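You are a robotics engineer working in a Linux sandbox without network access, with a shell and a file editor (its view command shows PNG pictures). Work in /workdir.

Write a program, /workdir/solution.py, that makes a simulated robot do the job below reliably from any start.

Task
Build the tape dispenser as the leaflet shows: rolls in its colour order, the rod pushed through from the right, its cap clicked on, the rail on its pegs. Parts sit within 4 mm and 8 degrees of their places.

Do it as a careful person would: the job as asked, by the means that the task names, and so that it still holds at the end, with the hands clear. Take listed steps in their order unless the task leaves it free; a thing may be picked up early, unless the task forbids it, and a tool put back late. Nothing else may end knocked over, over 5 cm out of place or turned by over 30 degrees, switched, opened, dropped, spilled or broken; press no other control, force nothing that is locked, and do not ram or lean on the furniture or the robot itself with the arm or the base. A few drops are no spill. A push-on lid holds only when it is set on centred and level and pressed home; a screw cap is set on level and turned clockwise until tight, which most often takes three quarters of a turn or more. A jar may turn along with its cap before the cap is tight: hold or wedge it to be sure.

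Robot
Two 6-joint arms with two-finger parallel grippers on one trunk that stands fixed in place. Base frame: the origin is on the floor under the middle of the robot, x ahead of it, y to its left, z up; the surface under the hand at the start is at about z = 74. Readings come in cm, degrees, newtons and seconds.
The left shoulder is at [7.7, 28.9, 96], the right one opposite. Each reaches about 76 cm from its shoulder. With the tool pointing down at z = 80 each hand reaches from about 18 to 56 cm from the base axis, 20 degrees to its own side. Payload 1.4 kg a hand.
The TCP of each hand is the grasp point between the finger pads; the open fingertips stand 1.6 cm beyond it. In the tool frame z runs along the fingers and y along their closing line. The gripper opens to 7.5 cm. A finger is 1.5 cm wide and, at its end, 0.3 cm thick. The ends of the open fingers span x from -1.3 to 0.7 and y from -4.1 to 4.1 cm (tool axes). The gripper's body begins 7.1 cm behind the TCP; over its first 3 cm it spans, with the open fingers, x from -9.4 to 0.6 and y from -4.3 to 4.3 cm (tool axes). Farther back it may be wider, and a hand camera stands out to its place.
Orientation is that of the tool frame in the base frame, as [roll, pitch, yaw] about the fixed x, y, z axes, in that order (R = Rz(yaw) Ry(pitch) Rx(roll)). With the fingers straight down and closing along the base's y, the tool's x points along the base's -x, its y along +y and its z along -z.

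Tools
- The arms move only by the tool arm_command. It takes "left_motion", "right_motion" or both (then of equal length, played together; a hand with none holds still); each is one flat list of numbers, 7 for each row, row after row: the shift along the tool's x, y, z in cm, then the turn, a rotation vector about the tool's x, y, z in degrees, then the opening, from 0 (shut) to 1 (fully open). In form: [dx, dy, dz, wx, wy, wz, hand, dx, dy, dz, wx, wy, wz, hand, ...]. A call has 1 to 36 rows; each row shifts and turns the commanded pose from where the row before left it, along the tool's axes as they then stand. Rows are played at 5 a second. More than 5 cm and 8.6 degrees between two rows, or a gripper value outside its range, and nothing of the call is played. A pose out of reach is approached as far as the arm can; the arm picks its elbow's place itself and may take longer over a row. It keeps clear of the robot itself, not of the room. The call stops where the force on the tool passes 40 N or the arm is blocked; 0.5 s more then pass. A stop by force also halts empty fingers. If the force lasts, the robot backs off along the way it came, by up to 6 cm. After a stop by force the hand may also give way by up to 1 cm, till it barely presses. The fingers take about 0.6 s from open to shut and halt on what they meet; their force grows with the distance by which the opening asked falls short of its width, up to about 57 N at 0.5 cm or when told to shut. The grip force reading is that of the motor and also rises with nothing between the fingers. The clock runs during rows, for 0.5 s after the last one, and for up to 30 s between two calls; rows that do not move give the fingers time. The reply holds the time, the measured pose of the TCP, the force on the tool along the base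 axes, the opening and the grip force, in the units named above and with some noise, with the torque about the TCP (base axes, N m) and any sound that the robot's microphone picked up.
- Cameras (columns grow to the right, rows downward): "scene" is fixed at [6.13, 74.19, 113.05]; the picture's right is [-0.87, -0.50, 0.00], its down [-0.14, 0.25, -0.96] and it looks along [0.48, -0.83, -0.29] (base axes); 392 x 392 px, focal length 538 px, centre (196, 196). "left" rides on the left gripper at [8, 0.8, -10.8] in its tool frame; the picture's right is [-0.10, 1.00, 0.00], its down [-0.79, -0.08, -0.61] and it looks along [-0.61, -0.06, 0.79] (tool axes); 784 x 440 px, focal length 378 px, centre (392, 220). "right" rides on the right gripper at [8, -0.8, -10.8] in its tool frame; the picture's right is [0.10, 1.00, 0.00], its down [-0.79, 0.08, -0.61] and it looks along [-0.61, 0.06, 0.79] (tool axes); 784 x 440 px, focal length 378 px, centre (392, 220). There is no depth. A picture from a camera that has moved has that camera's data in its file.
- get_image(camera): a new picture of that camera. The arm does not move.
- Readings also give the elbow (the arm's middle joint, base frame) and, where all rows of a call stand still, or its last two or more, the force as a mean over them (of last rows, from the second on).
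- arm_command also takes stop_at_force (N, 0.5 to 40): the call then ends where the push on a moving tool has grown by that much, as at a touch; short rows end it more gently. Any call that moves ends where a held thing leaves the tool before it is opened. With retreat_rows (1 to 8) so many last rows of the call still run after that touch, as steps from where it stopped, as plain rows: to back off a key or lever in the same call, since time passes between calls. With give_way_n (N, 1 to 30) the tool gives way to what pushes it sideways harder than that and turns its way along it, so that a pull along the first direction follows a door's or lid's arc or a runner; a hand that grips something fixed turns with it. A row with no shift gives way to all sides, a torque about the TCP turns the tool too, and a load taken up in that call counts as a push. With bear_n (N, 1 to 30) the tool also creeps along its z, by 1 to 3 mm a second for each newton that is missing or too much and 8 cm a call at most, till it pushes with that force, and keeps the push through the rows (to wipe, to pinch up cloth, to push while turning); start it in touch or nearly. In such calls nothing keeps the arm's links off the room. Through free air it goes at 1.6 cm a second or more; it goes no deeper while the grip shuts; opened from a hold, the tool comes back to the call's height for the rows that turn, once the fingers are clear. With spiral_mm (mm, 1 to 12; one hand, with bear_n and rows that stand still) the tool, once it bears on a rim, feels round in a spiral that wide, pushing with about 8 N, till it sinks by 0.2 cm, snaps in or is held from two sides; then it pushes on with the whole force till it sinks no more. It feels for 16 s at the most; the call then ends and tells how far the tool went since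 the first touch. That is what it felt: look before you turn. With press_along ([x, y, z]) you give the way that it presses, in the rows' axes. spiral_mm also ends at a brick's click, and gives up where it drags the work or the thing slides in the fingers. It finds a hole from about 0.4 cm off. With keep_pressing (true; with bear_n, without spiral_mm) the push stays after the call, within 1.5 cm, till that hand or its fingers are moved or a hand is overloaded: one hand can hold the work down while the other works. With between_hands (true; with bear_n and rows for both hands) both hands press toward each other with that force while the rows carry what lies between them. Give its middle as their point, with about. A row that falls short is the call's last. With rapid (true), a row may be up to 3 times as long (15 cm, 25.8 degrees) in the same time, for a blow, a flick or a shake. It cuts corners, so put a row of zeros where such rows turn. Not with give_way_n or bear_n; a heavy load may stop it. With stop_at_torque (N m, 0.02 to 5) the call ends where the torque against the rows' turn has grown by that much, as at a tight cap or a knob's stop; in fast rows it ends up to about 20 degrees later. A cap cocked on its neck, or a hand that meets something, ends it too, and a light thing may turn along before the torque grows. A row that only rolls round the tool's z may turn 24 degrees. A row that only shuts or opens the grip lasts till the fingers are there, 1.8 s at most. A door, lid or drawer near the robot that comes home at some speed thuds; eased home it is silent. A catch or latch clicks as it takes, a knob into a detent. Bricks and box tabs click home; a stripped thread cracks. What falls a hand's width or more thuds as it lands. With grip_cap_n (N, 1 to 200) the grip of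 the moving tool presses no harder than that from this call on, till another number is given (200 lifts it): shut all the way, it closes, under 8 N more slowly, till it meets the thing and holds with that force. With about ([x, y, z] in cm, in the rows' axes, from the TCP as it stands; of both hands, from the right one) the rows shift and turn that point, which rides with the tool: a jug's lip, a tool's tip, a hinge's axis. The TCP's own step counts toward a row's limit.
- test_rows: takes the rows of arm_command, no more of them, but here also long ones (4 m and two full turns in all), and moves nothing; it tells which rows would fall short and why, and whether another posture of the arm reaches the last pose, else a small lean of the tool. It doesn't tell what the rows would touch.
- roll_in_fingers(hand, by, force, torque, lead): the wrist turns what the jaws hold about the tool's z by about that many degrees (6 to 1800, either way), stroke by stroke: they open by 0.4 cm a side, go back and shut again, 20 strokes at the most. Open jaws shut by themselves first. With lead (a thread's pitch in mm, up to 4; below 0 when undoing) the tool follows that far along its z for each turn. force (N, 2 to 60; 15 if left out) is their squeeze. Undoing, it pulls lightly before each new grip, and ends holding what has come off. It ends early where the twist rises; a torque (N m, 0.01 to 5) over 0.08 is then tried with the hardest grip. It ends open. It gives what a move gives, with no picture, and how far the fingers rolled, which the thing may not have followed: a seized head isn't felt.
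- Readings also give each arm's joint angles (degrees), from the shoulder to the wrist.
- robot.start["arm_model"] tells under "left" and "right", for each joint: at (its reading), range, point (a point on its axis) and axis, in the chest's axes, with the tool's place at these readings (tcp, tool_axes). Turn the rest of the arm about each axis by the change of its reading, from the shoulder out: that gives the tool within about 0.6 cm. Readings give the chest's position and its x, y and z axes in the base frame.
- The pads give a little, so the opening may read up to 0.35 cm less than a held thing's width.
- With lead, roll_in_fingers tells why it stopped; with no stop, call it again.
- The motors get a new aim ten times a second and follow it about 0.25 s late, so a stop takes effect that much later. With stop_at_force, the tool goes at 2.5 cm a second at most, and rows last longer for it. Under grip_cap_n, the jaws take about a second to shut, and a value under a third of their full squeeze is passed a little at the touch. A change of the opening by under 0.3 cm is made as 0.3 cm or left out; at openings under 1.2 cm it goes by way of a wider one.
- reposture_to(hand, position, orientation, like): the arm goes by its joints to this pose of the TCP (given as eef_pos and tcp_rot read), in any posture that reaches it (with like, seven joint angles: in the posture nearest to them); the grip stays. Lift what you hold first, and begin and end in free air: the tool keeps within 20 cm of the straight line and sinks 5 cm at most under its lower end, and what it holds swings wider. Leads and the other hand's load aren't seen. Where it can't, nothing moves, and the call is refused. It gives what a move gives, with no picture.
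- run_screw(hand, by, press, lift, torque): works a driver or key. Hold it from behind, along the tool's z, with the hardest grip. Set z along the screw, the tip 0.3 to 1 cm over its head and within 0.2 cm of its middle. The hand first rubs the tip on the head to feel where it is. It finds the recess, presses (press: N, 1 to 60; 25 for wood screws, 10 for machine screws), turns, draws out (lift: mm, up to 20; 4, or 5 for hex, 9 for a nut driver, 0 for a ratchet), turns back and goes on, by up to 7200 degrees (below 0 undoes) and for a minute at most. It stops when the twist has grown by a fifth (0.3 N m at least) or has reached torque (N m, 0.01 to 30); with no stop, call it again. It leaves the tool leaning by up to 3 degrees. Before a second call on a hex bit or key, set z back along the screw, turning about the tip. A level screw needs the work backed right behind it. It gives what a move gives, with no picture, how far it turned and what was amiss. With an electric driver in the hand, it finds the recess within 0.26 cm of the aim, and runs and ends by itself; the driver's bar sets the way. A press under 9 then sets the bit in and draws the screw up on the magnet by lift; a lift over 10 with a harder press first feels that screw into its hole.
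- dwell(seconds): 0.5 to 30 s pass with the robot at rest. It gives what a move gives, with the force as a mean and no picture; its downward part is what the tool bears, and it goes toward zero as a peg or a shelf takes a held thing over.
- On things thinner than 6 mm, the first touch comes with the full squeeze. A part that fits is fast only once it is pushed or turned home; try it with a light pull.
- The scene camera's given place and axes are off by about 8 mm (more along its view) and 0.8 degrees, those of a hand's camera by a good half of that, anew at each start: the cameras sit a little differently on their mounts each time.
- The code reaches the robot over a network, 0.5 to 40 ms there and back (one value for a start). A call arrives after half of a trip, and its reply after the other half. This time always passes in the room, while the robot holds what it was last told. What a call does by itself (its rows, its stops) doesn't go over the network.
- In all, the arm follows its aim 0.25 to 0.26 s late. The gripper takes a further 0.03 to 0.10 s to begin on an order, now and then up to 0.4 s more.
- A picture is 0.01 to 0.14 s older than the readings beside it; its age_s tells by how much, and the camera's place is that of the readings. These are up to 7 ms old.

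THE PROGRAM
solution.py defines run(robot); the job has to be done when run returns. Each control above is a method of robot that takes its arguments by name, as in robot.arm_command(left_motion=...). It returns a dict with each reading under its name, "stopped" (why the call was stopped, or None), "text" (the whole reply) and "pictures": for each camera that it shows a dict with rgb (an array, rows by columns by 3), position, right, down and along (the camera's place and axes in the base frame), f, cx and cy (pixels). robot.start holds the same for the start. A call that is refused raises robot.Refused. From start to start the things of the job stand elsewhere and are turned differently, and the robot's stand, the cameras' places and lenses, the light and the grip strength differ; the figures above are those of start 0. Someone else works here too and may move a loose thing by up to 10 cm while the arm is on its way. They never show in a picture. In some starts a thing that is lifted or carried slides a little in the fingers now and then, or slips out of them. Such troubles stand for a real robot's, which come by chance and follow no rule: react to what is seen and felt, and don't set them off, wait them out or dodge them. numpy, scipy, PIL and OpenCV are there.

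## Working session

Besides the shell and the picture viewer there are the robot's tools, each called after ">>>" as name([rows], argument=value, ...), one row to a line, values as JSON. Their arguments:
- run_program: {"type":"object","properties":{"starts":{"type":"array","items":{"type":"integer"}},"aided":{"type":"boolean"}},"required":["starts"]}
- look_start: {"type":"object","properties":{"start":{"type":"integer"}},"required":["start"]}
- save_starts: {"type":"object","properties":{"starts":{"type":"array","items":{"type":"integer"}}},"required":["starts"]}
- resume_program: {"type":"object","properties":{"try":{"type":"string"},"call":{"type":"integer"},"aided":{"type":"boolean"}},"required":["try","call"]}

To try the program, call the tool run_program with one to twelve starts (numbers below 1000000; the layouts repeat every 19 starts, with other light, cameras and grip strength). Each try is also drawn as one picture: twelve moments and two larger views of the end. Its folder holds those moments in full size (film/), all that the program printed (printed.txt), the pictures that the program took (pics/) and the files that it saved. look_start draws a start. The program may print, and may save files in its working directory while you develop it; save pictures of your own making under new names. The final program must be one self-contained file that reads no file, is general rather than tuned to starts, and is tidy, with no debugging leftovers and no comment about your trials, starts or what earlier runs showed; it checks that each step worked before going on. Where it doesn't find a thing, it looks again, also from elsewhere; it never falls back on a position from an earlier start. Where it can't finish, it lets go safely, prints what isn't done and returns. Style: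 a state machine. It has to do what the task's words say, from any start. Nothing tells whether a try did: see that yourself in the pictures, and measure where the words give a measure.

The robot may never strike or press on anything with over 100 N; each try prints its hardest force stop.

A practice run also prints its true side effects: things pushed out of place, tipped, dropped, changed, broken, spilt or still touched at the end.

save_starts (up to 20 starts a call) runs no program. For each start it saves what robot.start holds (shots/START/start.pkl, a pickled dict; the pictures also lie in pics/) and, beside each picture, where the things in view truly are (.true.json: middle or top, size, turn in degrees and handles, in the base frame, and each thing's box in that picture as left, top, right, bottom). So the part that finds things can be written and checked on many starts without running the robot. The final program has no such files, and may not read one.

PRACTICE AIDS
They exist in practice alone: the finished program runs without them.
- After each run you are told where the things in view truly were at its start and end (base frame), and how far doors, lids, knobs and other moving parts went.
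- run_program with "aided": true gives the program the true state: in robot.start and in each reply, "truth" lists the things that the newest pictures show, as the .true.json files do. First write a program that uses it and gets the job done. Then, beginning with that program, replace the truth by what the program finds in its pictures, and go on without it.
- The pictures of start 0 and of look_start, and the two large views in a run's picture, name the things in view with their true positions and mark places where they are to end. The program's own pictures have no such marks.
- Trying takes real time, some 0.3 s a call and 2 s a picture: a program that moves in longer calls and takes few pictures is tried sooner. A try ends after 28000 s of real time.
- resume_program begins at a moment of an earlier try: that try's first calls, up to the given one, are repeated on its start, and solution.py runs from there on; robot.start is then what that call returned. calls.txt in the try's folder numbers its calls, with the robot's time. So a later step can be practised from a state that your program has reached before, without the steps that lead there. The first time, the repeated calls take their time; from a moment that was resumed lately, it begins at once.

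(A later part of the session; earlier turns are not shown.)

View /workdir/v/a.png

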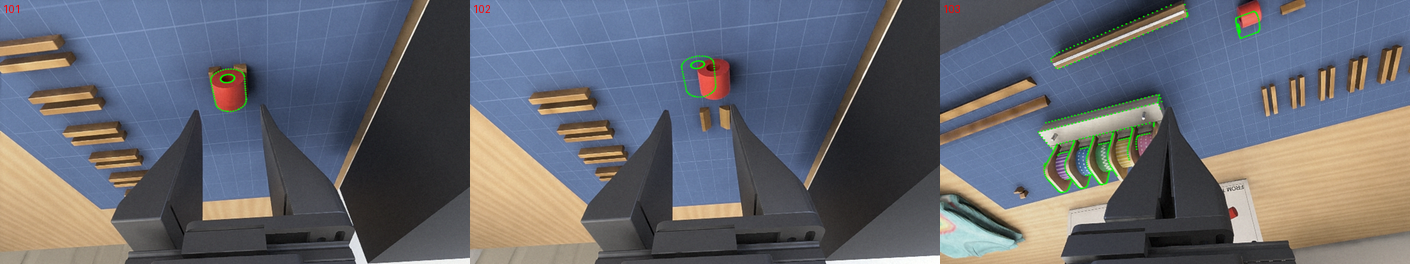

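>>> run_program(starts=[82,83,84,85,86,87,88,89])

```text
start 82: the program ran to its end; ended at 1130 s after 615 calls; force stops 0; side effects: none; picture: runs/064_start82/film.png
truly, at the start (base frame, cm): dispenser base middle [37.6, 14.1, 76.8], turned -144.0 degrees; divider middle [41.4, 46.6, 78.5], turned -90.0 degrees; divider middle [41.3, 42.6, 78.5], turned -90.0 degrees; divider middle [41.3, 38.6, 78.5], turned -90.0 degrees; divider middle [41.3, 34.6, 78.5], turned -90.0 degrees; divider middle [41.2, 30.6, 78.5], turned -90.0 degrees; divider middle [41.2, 26.6, 78.5], turned -90.0 degrees; washi tape middle [27.3, -19.0, 77.2], turned -178.0 degrees; washi tape middle [27.2, -30.2, 77.2], turned -178.0 degrees; washi tape middle [27.4, -7.8, 77.2], turned -178.0 degrees; washi tape middle [27.3, -24.6, 77.2], turned -178.0 degrees; washi tape middle [27.4, -13.4, 77.2], turned -178.0 degrees; dispenser rod middle [45.3, -18.6, 76.2], turned -93.0 degrees; front rail middle [22.9, 21.2, 76.3], turned -99.0 degrees; end cap middle [28.2, 30.7, 76.2], turned -90.0 degrees; blue project board middle [33.0, 8.2, 75.1], turned -90.0 degrees
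truly, at the end (base frame, cm): dispenser base middle [38.3, 1.9, 76.8], turned -95.0 degrees; divider middle [40.2, 10.2, 80.0], turned 85.0 degrees; divider middle [39.9, 6.9, 80.0], turned 85.0 degrees; divider middle [39.6, 3.5, 80.0], turned 85.0 degrees; divider middle [39.4, 0.1, 80.0], turned 85.0 degrees; divider middle [39.0, -3.3, 80.0], turned -95.0 degrees; divider middle [38.8, -6.7, 80.0], turned -95.0 degrees; washi tape middle [40.0, 8.5, 79.8], turned -5.0 degrees; washi tape middle [39.8, 5.3, 79.8], turned -5.0 degrees; washi tape middle [39.5, 2.0, 79.8], turned -5.0 degrees; washi tape middle [39.2, -1.4, 79.8], turned -5.0 degrees; washi tape middle [38.9, -4.8, 79.8], turned 175.0 degrees; dispenser rod middle [39.6, 1.4, 79.8], turned -5.0 degrees; front rail middle [34.6, 2.2, 79.0], turned -95.0 degrees; end cap middle [40.4, 11.6, 79.8], turned -5.0 degrees; folded teal t-shirt middle [49.5, -53.2, 77.1], turned -89.0 degrees
place_base: the base is not in the fingers
place_base: the base is not in the fingers
The dispenser is built.

start 83: the program ran to its end; ended at 938 s after 566 calls; force stops 0; side effects: none; picture: runs/064_start83/film.png
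truly, at the start (base frame, cm): dispenser base middle [38.0, -2.9, 76.8], turned -90.0 degrees; divider middle [40.5, 34.1, 78.5], turned -90.0 degrees; divider middle [40.5, 30.1, 78.5], turned -90.0 degrees; divider middle [40.6, 26.1, 78.5], turned -90.0 degrees; divider middle [40.6, 22.1, 78.5], turned -90.0 degrees; divider middle [40.6, 18.1, 78.5], turned -90.0 degrees; divider middle [40.6, 14.1, 78.5], turned -90.0 degrees; washi tape middle [27.4, -31.7, 77.2], turned -180.0 degrees; washi tape middle [27.4, -42.9, 77.2], turned -180.0 degrees; washi tape middle [27.3, -20.5, 77.2], turned -180.0 degrees; washi tape middle [27.4, -37.3, 77.2], turned -180.0 degrees; washi tape middle [27.3, -26.1, 77.2], turned -180.0 degrees; dispenser rod middle [45.4, -31.1, 76.2], turned -91.0 degrees; front rail middle [29.2, -2.7, 76.3], turned 92.0 degrees; end cap middle [27.6, 18.0, 76.2], turned -90.0 degrees; blue project board middle [32.7, -4.5, 75.1], turned -90.0 degrees
truly, at the end (base frame, cm): dispenser base middle [30.6, 2.1, 76.8], turned -95.0 degrees; divider middle [32.5, 10.4, 80.0], turned 85.0 degrees; divider middle [32.3, 7.1, 80.0], turned -95.0 degrees; divider middle [32.0, 3.7, 80.0], turned -94.0 degrees; divider middle [31.7, 0.4, 80.0], turned -95.0 degrees; divider middle [31.5, -3.1, 80.0], turned -94.0 degrees; divider middle [31.2, -6.5, 80.0], turned -94.0 degrees; washi tape middle [32.4, 8.8, 79.8], turned 175.0 degrees; washi tape middle [32.1, 5.5, 79.8], turned 175.0 degrees; washi tape middle [31.8, 2.2, 79.8], turned 175.0 degrees; washi tape middle [31.6, -1.2, 79.8], turned 175.0 degrees; washi tape middle [31.3, -4.6, 79.8], turned 175.0 degrees; dispenser rod middle [32.0, 1.5, 79.8], turned -5.0 degrees; front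 rail middle [27.0, 2.4, 79.0], turned 85.0 degrees; end cap middle [32.8, 11.8, 79.8], turned -5.0 degrees; blue project board middle [32.7, -4.4, 75.1], turned -90.0 degrees
The dispenser is built.

start 84: the program ran to its end; ended at 1102 s after 601 calls; force stops 0; side effects: none; picture: runs/064_start84/film.png
truly, at the start (base frame, cm): dispenser base middle [34.9, 4.6, 76.8], turned 97.0 degrees; divider middle [39.3, 38.8, 78.5], turned -88.0 degrees; divider middle [39.4, 34.8, 78.5], turned -88.0 degrees; divider middle [39.5, 30.8, 78.5], turned -88.0 degrees; divider middle [39.6, 26.8, 78.5], turned -88.0 degrees; divider middle [39.7, 22.8, 78.5], turned -88.0 degrees; divider middle [39.8, 18.8, 78.5], turned -88.0 degrees; washi tape middle [27.5, -27.2, 77.2], turned -177.0 degrees; washi tape middle [27.8, -38.4, 77.2], turned -177.0 degrees; washi tape middle [27.2, -16.0, 77.2], turned -177.0 degrees; washi tape middle [27.7, -32.8, 77.2], turned -177.0 degrees; washi tape middle [27.4, -21.6, 77.2], turned -177.0 degrees; dispenser rod middle [45.5, -26.2, 76.2], turned -90.0 degrees; front rail middle [21.7, 11.1, 76.3], turned 61.0 degrees; end cap middle [26.7, 22.5, 76.2], turned -89.0 degrees; blue project board middle [32.3, 0.1, 75.1], turned -88.0 degrees
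truly, at the end (base frame, cm): dispenser base middle [33.7, 3.0, 76.8], turned -93.0 degrees; divider middle [35.4, 11.3, 80.0], turned 87.0 degrees; divider middle [35.2, 8.1, 80.0], turned 88.0 degrees; divider middle [35.1, 4.7, 80.0], turned -93.0 degrees; divider middle [34.9, 1.2, 80.0], turned -92.0 degrees; divider middle [34.8, -2.1, 80.0], turned -93.0 degrees; divider middle [34.6, -5.5, 80.0], turned -92.0 degrees; washi tape middle [35.2, 9.8, 79.8], turned -3.0 degrees; washi tape middle [35.1, 6.6, 79.8], turned -3.0 degrees; washi tape middle [34.9, 3.2, 79.8], turned -3.0 degrees; washi tape middle [34.8, -0.3, 79.8], turned -3.0 degrees; washi tape middle [34.7, -3.6, 79.8], turned 177.0 degrees; dispenser rod middle [35.1, 2.5, 79.8], turned -3.0 degrees; front rail middle [30.1, 3.2, 79.0], turned 88.0 degrees; end cap middle [35.5, 12.7, 79.8], turned -3.0 degrees; folded teal t-shirt middle [49.5, -63.2, 77.1], turned -89.0 degrees
set_divider: the left arm was stopped on its way: stopped in row 33 (left hand): the held thing left the tool; the commanded pose is now the measured one
The dispenser is built.

start 85: the program ran to its end; ended at 1030 s after 621 calls; force stops 0; side effects: none; picture: runs/064_start85/film.png
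truly, at the start (base frame, cm): dispenser base middle [44.4, 1.4, 76.8], turned -131.0 degrees; divider middle [45.8, 38.8, 78.5], turned -89.0 degrees; divider middle [45.8, 34.8, 78.5], turned -89.0 degrees; divider middle [45.9, 30.8, 78.5], turned -89.0 degrees; divider middle [45.9, 26.8, 78.5], turned -89.0 degrees; divider middle [45.9, 22.8, 78.5], turned -89.0 degrees; divider middle [46.0, 18.8, 78.5], turned -89.0 degrees; washi tape middle [32.9, -27.0, 77.2], turned -180.0 degrees; washi tape middle [33.0, -38.2, 77.2], turned -180.0 degrees; washi tape middle [32.8, -15.8, 77.2], turned -180.0 degrees; washi tape middle [33.0, -32.6, 77.2], turned -180.0 degrees; washi tape middle [32.9, -21.4, 77.2], turned -180.0 degrees; dispenser rod middle [50.9, -26.3, 76.2], turned -93.0 degrees; front rail middle [27.4, 3.7, 76.3], turned 122.0 degrees; end cap middle [32.9, 22.7, 76.2], turned -89.0 degrees; blue project board middle [38.2, 0.3, 75.1], turned -89.0 degrees
truly, at the end (base frame, cm): dispenser base middle [32.5, 3.3, 76.8], turned -93.0 degrees; divider middle [34.2, 11.7, 80.0], turned 87.0 degrees; divider middle [34.0, 8.3, 80.0], turned 87.0 degrees; divider middle [33.8, 4.9, 80.0], turned 87.0 degrees; divider middle [33.6, 1.5, 80.0], turned -93.0 degrees; divider middle [33.4, -1.9, 80.0], turned -93.0 degrees; divider middle [33.2, -5.3, 80.0], turned -93.0 degrees; washi tape middle [34.0, 9.8, 79.8], turned -3.0 degrees; washi tape middle [33.8, 6.6, 79.8], turned 177.0 degrees; washi tape middle [33.7, 3.4, 79.8], turned -3.0 degrees; washi tape middle [33.5, -0.1, 79.8], turned 177.0 degrees; washi tape middle [33.3, -3.4, 79.8], turned -3.0 degrees; dispenser rod middle [33.8, 2.9, 79.8], turned -3.0 degrees; front rail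 middle [28.9, 3.4, 79.0], turned 87.0 degrees; end cap middle [34.4, 13.1, 79.8], turned 177.0 degrees; folded teal t-shirt middle [54.5, -58.2, 77.1], turned -89.0 degrees
The dispenser is built.

start 86: the program ran to its end; ended at 976 s after 563 calls; force stops 0; side effects: none; picture: runs/064_start86/film.png
truly, at the start (base frame, cm): dispenser base middle [47.5, 2.9, 76.8], turned 99.0 degrees; divider middle [44.1, 39.9, 78.5], turned -90.0 degrees; divider middle [44.1, 35.9, 78.5], turned -90.0 degrees; divider middle [44.1, 31.9, 78.5], turned -90.0 degrees; divider middle [44.1, 27.9, 78.5], turned -90.0 degrees; divider middle [44.1, 23.9, 78.5], turned -90.0 degrees; divider middle [44.1, 19.9, 78.5], turned -90.0 degrees; washi tape middle [30.7, -25.9, 77.2], turned 179.0 degrees; washi tape middle [30.7, -37.1, 77.2], turned 179.0 degrees; washi tape middle [30.7, -14.7, 77.2], turned 179.0 degrees; washi tape middle [30.7, -31.5, 77.2], turned 179.0 degrees; washi tape middle [30.7, -20.3, 77.2], turned 179.0 degrees; dispenser rod middle [48.7, -25.3, 76.2], turned -98.0 degrees; front rail middle [29.7, -7.5, 76.3], turned -11.0 degrees; end cap middle [31.1, 23.8, 76.2], turned -90.0 degrees; blue project board middle [36.1, 1.3, 75.1], turned -90.0 degrees
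truly, at the end (base frame, cm): dispenser base middle [32.3, 2.8, 76.8], turned -94.0 degrees; divider middle [34.1, 11.1, 80.0], turned 86.0 degrees; divider middle [33.8, 7.8, 80.0], turned 86.0 degrees; divider middle [33.6, 4.5, 80.0], turned -94.0 degrees; divider middle [33.4, 1.0, 80.0], turned -94.0 degrees; divider middle [33.1, -2.3, 80.0], turned -94.0 degrees; divider middle [32.8, -5.8, 80.0], turned -94.0 degrees; washi tape middle [34.0, 9.5, 79.8], turned -4.0 degrees; washi tape middle [33.7, 6.2, 79.8], turned -4.0 degrees; washi tape middle [33.5, 2.9, 79.8], turned -4.0 degrees; washi tape middle [33.2, -0.5, 79.8], turned 176.0 degrees; washi tape middle [32.9, -3.9, 79.8], turned -4.0 degrees; dispenser rod middle [33.5, 2.2, 79.8], turned -5.0 degrees; front rail middle [28.7, 3.0, 79.0], turned -94.0 degrees; end cap middle [34.3, 12.4, 79.8], turned -5.0 degrees; folded teal t-shirt middle [54.5, -58.2, 77.1], turned -89.0 degrees
The dispenser is built.

start 87: the program ran to its end; ended at 920 s after 551 calls; force stops 0; side effects: none; picture: runs/064_start87/film.png
truly, at the start (base frame, cm): dispenser base middle [38.6, 6.0, 76.8], turned -90.0 degrees; divider middle [41.3, 43.0, 78.5], turned -90.0 degrees; divider middle [41.3, 39.0, 78.5], turned -90.0 degrees; divider middle [41.3, 35.0, 78.5], turned -90.0 degrees; divider middle [41.3, 31.0, 78.5], turned -90.0 degrees; divider middle [41.3, 27.0, 78.5], turned -90.0 degrees; divider middle [41.3, 23.0, 78.5], turned -90.0 degrees; washi tape middle [27.7, -22.7, 77.2], turned -180.0 degrees; washi tape middle [27.7, -33.9, 77.2], turned -180.0 degrees; washi tape middle [27.8, -11.5, 77.2], turned -180.0 degrees; washi tape middle [27.7, -28.3, 77.2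], turned -180.0 degrees; washi tape middle [27.8, -17.1, 77.2], turned -180.0 degrees; dispenser rod middle [45.7, -22.2, 76.2], turned -91.0 degrees; front rail middle [23.0, 17.5, 76.3], turned -81.0 degrees; end cap middle [28.3, 27.0, 76.2], turned -90.0 degrees; blue project board middle [33.3, 4.5, 75.1], turned -90.0 degrees
truly, at the end (base frame, cm): dispenser base middle [32.8, 3.3, 76.8], turned -95.0 degrees; divider middle [34.7, 11.6, 80.0], turned 85.0 degrees; divider middle [34.5, 8.2, 80.0], turned 85.0 degrees; divider middle [34.2, 4.9, 80.0], turned 85.0 degrees; divider middle [33.9, 1.5, 80.0], turned -95.0 degrees; divider middle [33.6, -1.9, 80.0], turned -95.0 degrees; divider middle [33.3, -5.3, 80.0], turned -94.0 degrees; washi tape middle [34.6, 10.1, 79.8], turned 175.0 degrees; washi tape middle [34.3, 6.6, 79.8], turned -5.0 degrees; washi tape middle [34.1, 3.4, 79.8], turned 175.0 degrees; washi tape middle [33.8, -0.1, 79.8], turned 175.0 degrees; washi tape middle [33.5, -3.4, 79.8], turned 175.0 degrees; dispenser rod middle [34.1, 2.7, 79.8], turned -5.0 degrees; front rail middle [29.2, 3.5, 79.0], turned -95.0 degrees; end cap middle [35.0, 12.9, 79.8], turned 175.0 degrees; folded teal t-shirt middle [49.5, -53.2, 77.1], turned -89.0 degrees
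The dispenser is built.

start 88: the program ran to its end; ended at 946 s after 560 calls; force stops 0; side effects: none; picture: runs/064_start88/film.png
truly, at the start (base frame, cm): dispenser base middle [37.3, 4.8, 76.8], turned -23.0 degrees; divider middle [40.2, 38.1, 78.5], turned -90.0 degrees; divider middle [40.2, 34.1, 78.5], turned -90.0 degrees; divider middle [40.2, 30.1, 78.5], turned -90.0 degrees; divider middle [40.2, 26.1, 78.5], turned -90.0 degrees; divider middle [40.3, 22.1, 78.5], turned -90.0 degrees; divider middle [40.3, 18.1, 78.5], turned -90.0 degrees; washi tape middle [27.1, -27.7, 77.2], turned -178.0 degrees; washi tape middle [27.1, -38.9, 77.2], turned -178.0 degrees; washi tape middle [27.0, -16.5, 77.2], turned -178.0 degrees; washi tape middle [27.1, -33.3, 77.2], turned -178.0 degrees; washi tape middle [27.0, -22.1, 77.2], turned -178.0 degrees; dispenser rod middle [45.1, -27.1, 76.2], turned -93.0 degrees; front rail middle [21.4, -5.8, 76.3], turned -97.0 degrees; end cap middle [27.3, 22.0, 76.2], turned -90.0 degrees; blue project board middle [32.4, -0.5, 75.1], turned -90.0 degrees
truly, at the end (base frame, cm): dispenser base middle [32.3, 2.9, 76.8], turned -94.0 degrees; divider middle [34.2, 11.3, 80.0], turned 85.0 degrees; divider middle [33.9, 7.9, 80.0], turned -94.0 degrees; divider middle [33.7, 4.5, 80.0], turned -94.0 degrees; divider middle [33.4, 1.1, 80.0], turned -94.0 degrees; divider middle [33.2, -2.3, 80.0], turned -95.0 degrees; divider middle [32.9, -5.7, 80.0], turned -94.0 degrees; washi tape middle [34.1, 9.5, 79.8], turned -4.0 degrees; washi tape middle [33.8, 6.3, 79.8], turned 176.0 degrees; washi tape middle [33.5, 3.0, 79.8], turned -4.0 degrees; washi tape middle [33.3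, -0.4, 79.8], turned 176.0 degrees; washi tape middle [33.0, -3.8, 79.8], turned -4.0 degrees; dispenser rod middle [33.6, 2.4, 79.8], turned -4.0 degrees; front rail middle [28.7, 3.1, 79.0], turned -94.0 degrees; end cap middle [34.4, 12.6, 79.8], turned -4.0 degrees; folded teal t-shirt middle [49.6, -63.2, 77.1], turned -89.0 degrees
The dispenser is built.

start 89: the program ran to its end; ended at 1095 s after 603 calls; force stops 0; side effects: none; picture: runs/064_start89/film.png
truly, at the start (base frame, cm): dispenser base middle [34.2, 10.3, 76.8], turned 125.0 degrees; divider middle [38.5, 48.8, 78.5], turned -90.0 degrees; divider middle [38.6, 44.8, 78.5], turned -90.0 degrees; divider middle [38.6, 40.8, 78.5], turned -90.0 degrees; divider middle [38.6, 36.8, 78.5], turned -90.0 degrees; divider middle [38.6, 32.8, 78.5], turned -90.0 degrees; divider middle [38.6, 28.8, 78.5], turned -90.0 degrees; washi tape middle [25.1, -16.9, 77.2], turned 179.0 degrees; washi tape middle [25.1, -28.1, 77.2], turned 179.0 degrees; washi tape middle [25.1, -5.7, 77.2], turned 179.0 degrees; washi tape middle [25.1, -22.5, 77.2], turned 179.0 degrees; washi tape middle [25.1, -11.3, 77.2], turned 179.0 degrees; dispenser rod middle [43.1, -16.4, 76.2], turned -92.0 degrees; front rail middle [22.1, 11.8, 76.3], turned -90.0 degrees; end cap middle [25.6, 32.8, 76.2], turned -90.0 degrees; blue project board middle [30.6, 10.3, 75.1], turned -90.0 degrees
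truly, at the end (base frame, cm): dispenser base middle [36.0, 2.4, 76.8], turned -95.0 degrees; divider middle [37.9, 10.7, 80.0], turned 85.0 degrees; divider middle [37.7, 7.3, 80.0], turned 85.0 degrees; divider middle [37.4, 4.0, 80.0], turned 85.0 degrees; divider middle [37.1, 0.6, 80.0], turned 85.0 degrees; divider middle [36.8, -2.8, 80.0], turned -95.0 degrees; divider middle [36.5, -6.2, 80.0], turned -95.0 degrees; washi tape middle [37.7, 8.9, 79.8], turned -5.0 degrees; washi tape middle [37.5, 5.8, 79.8], turned -5.0 degrees; washi tape middle [37.2, 2.5, 79.8], turned 175.0 degrees; washi tape middle [36.9, -0.9, 79.8], turned -5.0 degrees; washi tape middle [36.6, -4.3, 79.8], turned 175.0 degrees; dispenser rod middle [37.3, 1.8, 79.8], turned -5.0 degrees; front rail middle [32.4, 2.7, 79.0], turned -95.0 degrees; end cap middle [38.1, 12.1, 79.8], turned 175.0 degrees; folded teal t-shirt middle [49.6, -48.2, 77.1], turned -89.0 degrees
set_divider: the divider is not where it was
The dispenser is built.
```

```bash
cd /workdir && ls && wc -l src/* solution.py && cat build.py && ls tries 2>/dev/null | tail -20
```

```text
build.py
core.py
dbg.py
dims.py
e1.py
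ed1.py
ed2.py
ed3.py
ed4.py
ed5.py
ed6.py
ed7.py
ed8.py
fake.py
fin.py
final_try.py
fit1.py
fl.sh
grid.py
kin.py
kv.py
ld.py
lg.sh
lib0.py
lib1.py
meas.py
mont.py
p11.py
pics
plot.py
prep.py
prep2.py
runs
shots
slides.py
solution.py
src
src_bak1
src_bak2
src_bak3
src_bak4
start0
t1.py
t10.py
t11.py
t12.py
t13.py
t14.py
t15.py
t16.py
t17.py
t18.py
t19.py
t2.py
t20.py
t21.py
t22.py
t23.py
t24.py
t25.py
t26.py
t27.py
t28.py
t29.py
t3.py
t30.py
t31.py
t32.py
t33.py
t34.py
t35.py
t36.py
t37.py
t38.py
t39.py
t4.py
t40.py
t41.py
t42.py
t43.py
t44.py
t45.py
t46.py
t47.py
t48.py
t49.py
t5.py
t50.py
t51.py
t52.py
t53.py
t54.py
t55.py
t56.py
t57.py
t6.py
t60.py
t61.pkl
t61.py
t62.py
t63.py
t64.py
t65.py
t65a.pkl
t65b.pkl
t66.py
t67.py
t68.py
t69.py
t7.py
t70.py
t71.py
t72.py
t73.py
t74.pkl
t74.py
t75.py
t76.py
t8.py
t9.py
v
why.py
x1.py
x10.py
x2.py
x3.py
x4.py
x5.py
x6.py
x7.py
x8.py
x9.py
xdev.py
xdrop.py
xf.py
xland.py
xrec.py
xs.py
xstop.py
   190 src/a_head.py
   151 src/b_kin.py
   246 src/c_view.py
   165 src/d_fit.py
   130 src/e_parts.py
   320 src/f_arm.py
    85 src/g_find.py
   189 src/h_scene.py
   320 src/i_hands.py
   485 src/j_job.py
  2337 solution.py
  4618 total
"""build.py [extra.py ...] [RUN:CALL]   development build;   build.py final   the tidy one"""
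import glob,sys,pickle,base64,re
parts=sorted(glob.glob('/workdir/src/[a-y]_*.py'))
def source(): return ''.join(open(p).read() for p in parts)
if __name__=='__main__':
    s=source()
    open('/workdir/core.py','w').write(s)
    if 'final' in sys.argv:
        s=''.join(l for l in s.splitlines(True) if not l.rstrip().endswith('#dev'))
        open('/workdir/solution.py','w').write(re.sub(r'\n{4,}','\n\n\n',s).rstrip()+'\n');sys.exit()
    extra=''.join('\n\n'+open(f).read() for f in sys.argv[1:] if f.endswith('.py'))
    for a in sys.argv[1:]:
        if ':' in a:
            run,n=a.split(':');C=pickle.load(open(glob.glob('/workdir/runs/%s*'%run)[0]+'/ck.pkl','rb'))
            c=[c for c in C if c['n']==int(n)][-1];print(c['state'],c['time'])
            extra+='\nCKPT=%r\n'%base64.b64encode(pickle.dumps(c))
    open('/workdir/solution.py','w').write(s.rstrip()+'\n'+extra)
```

```bash
cd /workdir && cat lg.sh; ls runs | tail -12; ./lg.sh 064_start82 170 | head -70
```

```text
#!/bin/bash
# compact log: trims joined on one line
grep -v '^found' /workdir/runs/$1*/log.txt | awk '/^  trim/{printf "t(%s) ",$2;next}{print}' | sed -E 's/  */ /g;s/\[ /[/g;s/(^|[^0-9])0\.([0-9])/\1.\2/g' | cut -c1-${2:-210}
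063_start78
063_start79
063_start80
063_start81
064_start82
064_start83
064_start84
064_start85
064_start86
064_start87
064_start88
064_start89
== get_bearings call 0 t .00
look 0 left True [.02 -.05 .01] 2.10
look 1 right True [.01 -.05 -.01] 6.10
== survey call 4 t 6.10
look 2 left True [.03 .03 .05] 14.60
look 3 left True [-.01 -.04 .07] 19.30
look 4 left True [-.03 -.09 -.02] 24.10
look 5 left True [-.01 -.04 -.09] 28.70
look 6 left True [.04 -.05 -.06] 34.20
look 7 right True [0. -.06 -.05] 42.20
look 8 right True [-.04 -.06 .05] 46.90
look 9 right True [-.02 0. .11] 51.60
look 10 right True [-.04 .03 .05] 56.20
look 11 right True [.03 -.01 -.04] 61.70
== read_leaflet call 28 t 64.80
look 12 right False [.03 -.01 -.04] 98.10
leaflet 3.10 ('pink', 'yellow', 'green', 'blue', 'purple')
== place_base call 31 t 103.70
site [4.94 -6.38 0. ] 1.60 289.78
convey base right .38 .33 4.94 [4.94 -6.38 0. ] -5.00 2.20
look 13 right True [.08 -.04 .03] 113.30
relocate base [.04 .07 0. 0. 0. .04] .98 210
at grasp [-.15 .01 .01 -.01 -.07 -.31]
gripped 4.54 52.10 [-.14 .09 -.07 .18 -.08 -.24]
lifted 4.54 [-.61 -.72 -1.39 -1.87 1.33 -.01] [7.9, 11.4, -8.4]
STOP stopped in row 12 (right hand): the held thing left the tool; the commanded pose is now the measured one time: 127.5
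left_eef_pos: [27.93, 35.82, 95.89]
left_tcp_rot: [-179.7, 2.8, 149.7]
left_wrist_force: [.0, .2, -.5]
left_ft_torque: [-.01, -.02, .01]
left_gripper_width: .0
left_grip_force: 38.7
TROUBLE place_base the base is not in the fingers
== recover call 42 t 127.50
== survey call 44 t 130.60
look 14 left True [.03 .04 .01] 140.10
look 15 left True [-.03 0. .1 ] 144.70
look 16 left True [-.03 -.04 -.01] 149.60
look 17 left True [.01 -.03 -.07] 154.20
look 18 left True [.05 -.01 -.07] 159.60
look 19 right True [-.07 -.01 -.18] 167.70
look 20 right True [-.09 -.06 -.01] 172.30
look 21 right True [.04 .04 .12] 177.00
look 22 right True [-.01 .01 .05] 181.60
look 23 right True [.03 .04 -.02] 187.10
relocate pink roll [-0. 0. .01 0. 0. -.05] .96 306
relocate yellow roll [0. .01 -.01 0. 0. .41] .93 216
relocate green roll [-.01 -0. .01 0. 0. .16] .98 497
relocate blue roll [0. -.01 .02 0. 0. -.11] .93 230
relocate purple roll [-0. .01 .01 0. 0. -.03] .95 455
relocate rod [-.01 -.01 .01 .01 0. .04] .96 777
relocate cap [-0. -0. 0. 0. 0. -.01] .97 582
relocate divider [-0. 0. .01 -.05 0. -.08] .86 486
relocate divider [0. 0. 0. .02 0. -.15] .93 767
relocate divider [-0. .01 -0. .08 -0. 0. ] .91 530
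relocate divider [-0. .01 0. .14 -0. -.01] .95 618
relocate divider [-0. .01 0. .21 -0. -.16] .92 491
relocate divider [-0. 0. 0. .1 0. -.1] .93 509
relocate rail [0. .01 0. 0. 0. .01] .95 612
== place_base call 67 t 190.10
site [4.99 -6.39 0. ] 1.60 61.87
convey base left .00 .00 4.94 [4.99 -6.39 0. ] -5.00 3.20
look 24 left True [.04 .05 .06] 199.40
relocate base [-.04 -.06 0. 0. 0. -.02] .99 217
at grasp [-.09 -.16 -.03 -.16 -.02 -.02]
gripped 4.54 51.40 [-.1 -.17 -.14 -.11 .06 -.09]
STOP stopped in row 4 (left hand): the held thing left the tool; the commanded pose is now the measured one time: 208.6
left_eef_pos: [38.1, 4.18, 84.6]
left_tcp_rot: [175.9, 4.3, 61.6]
left_wrist_force: [-.2, -1.1, .8]
```

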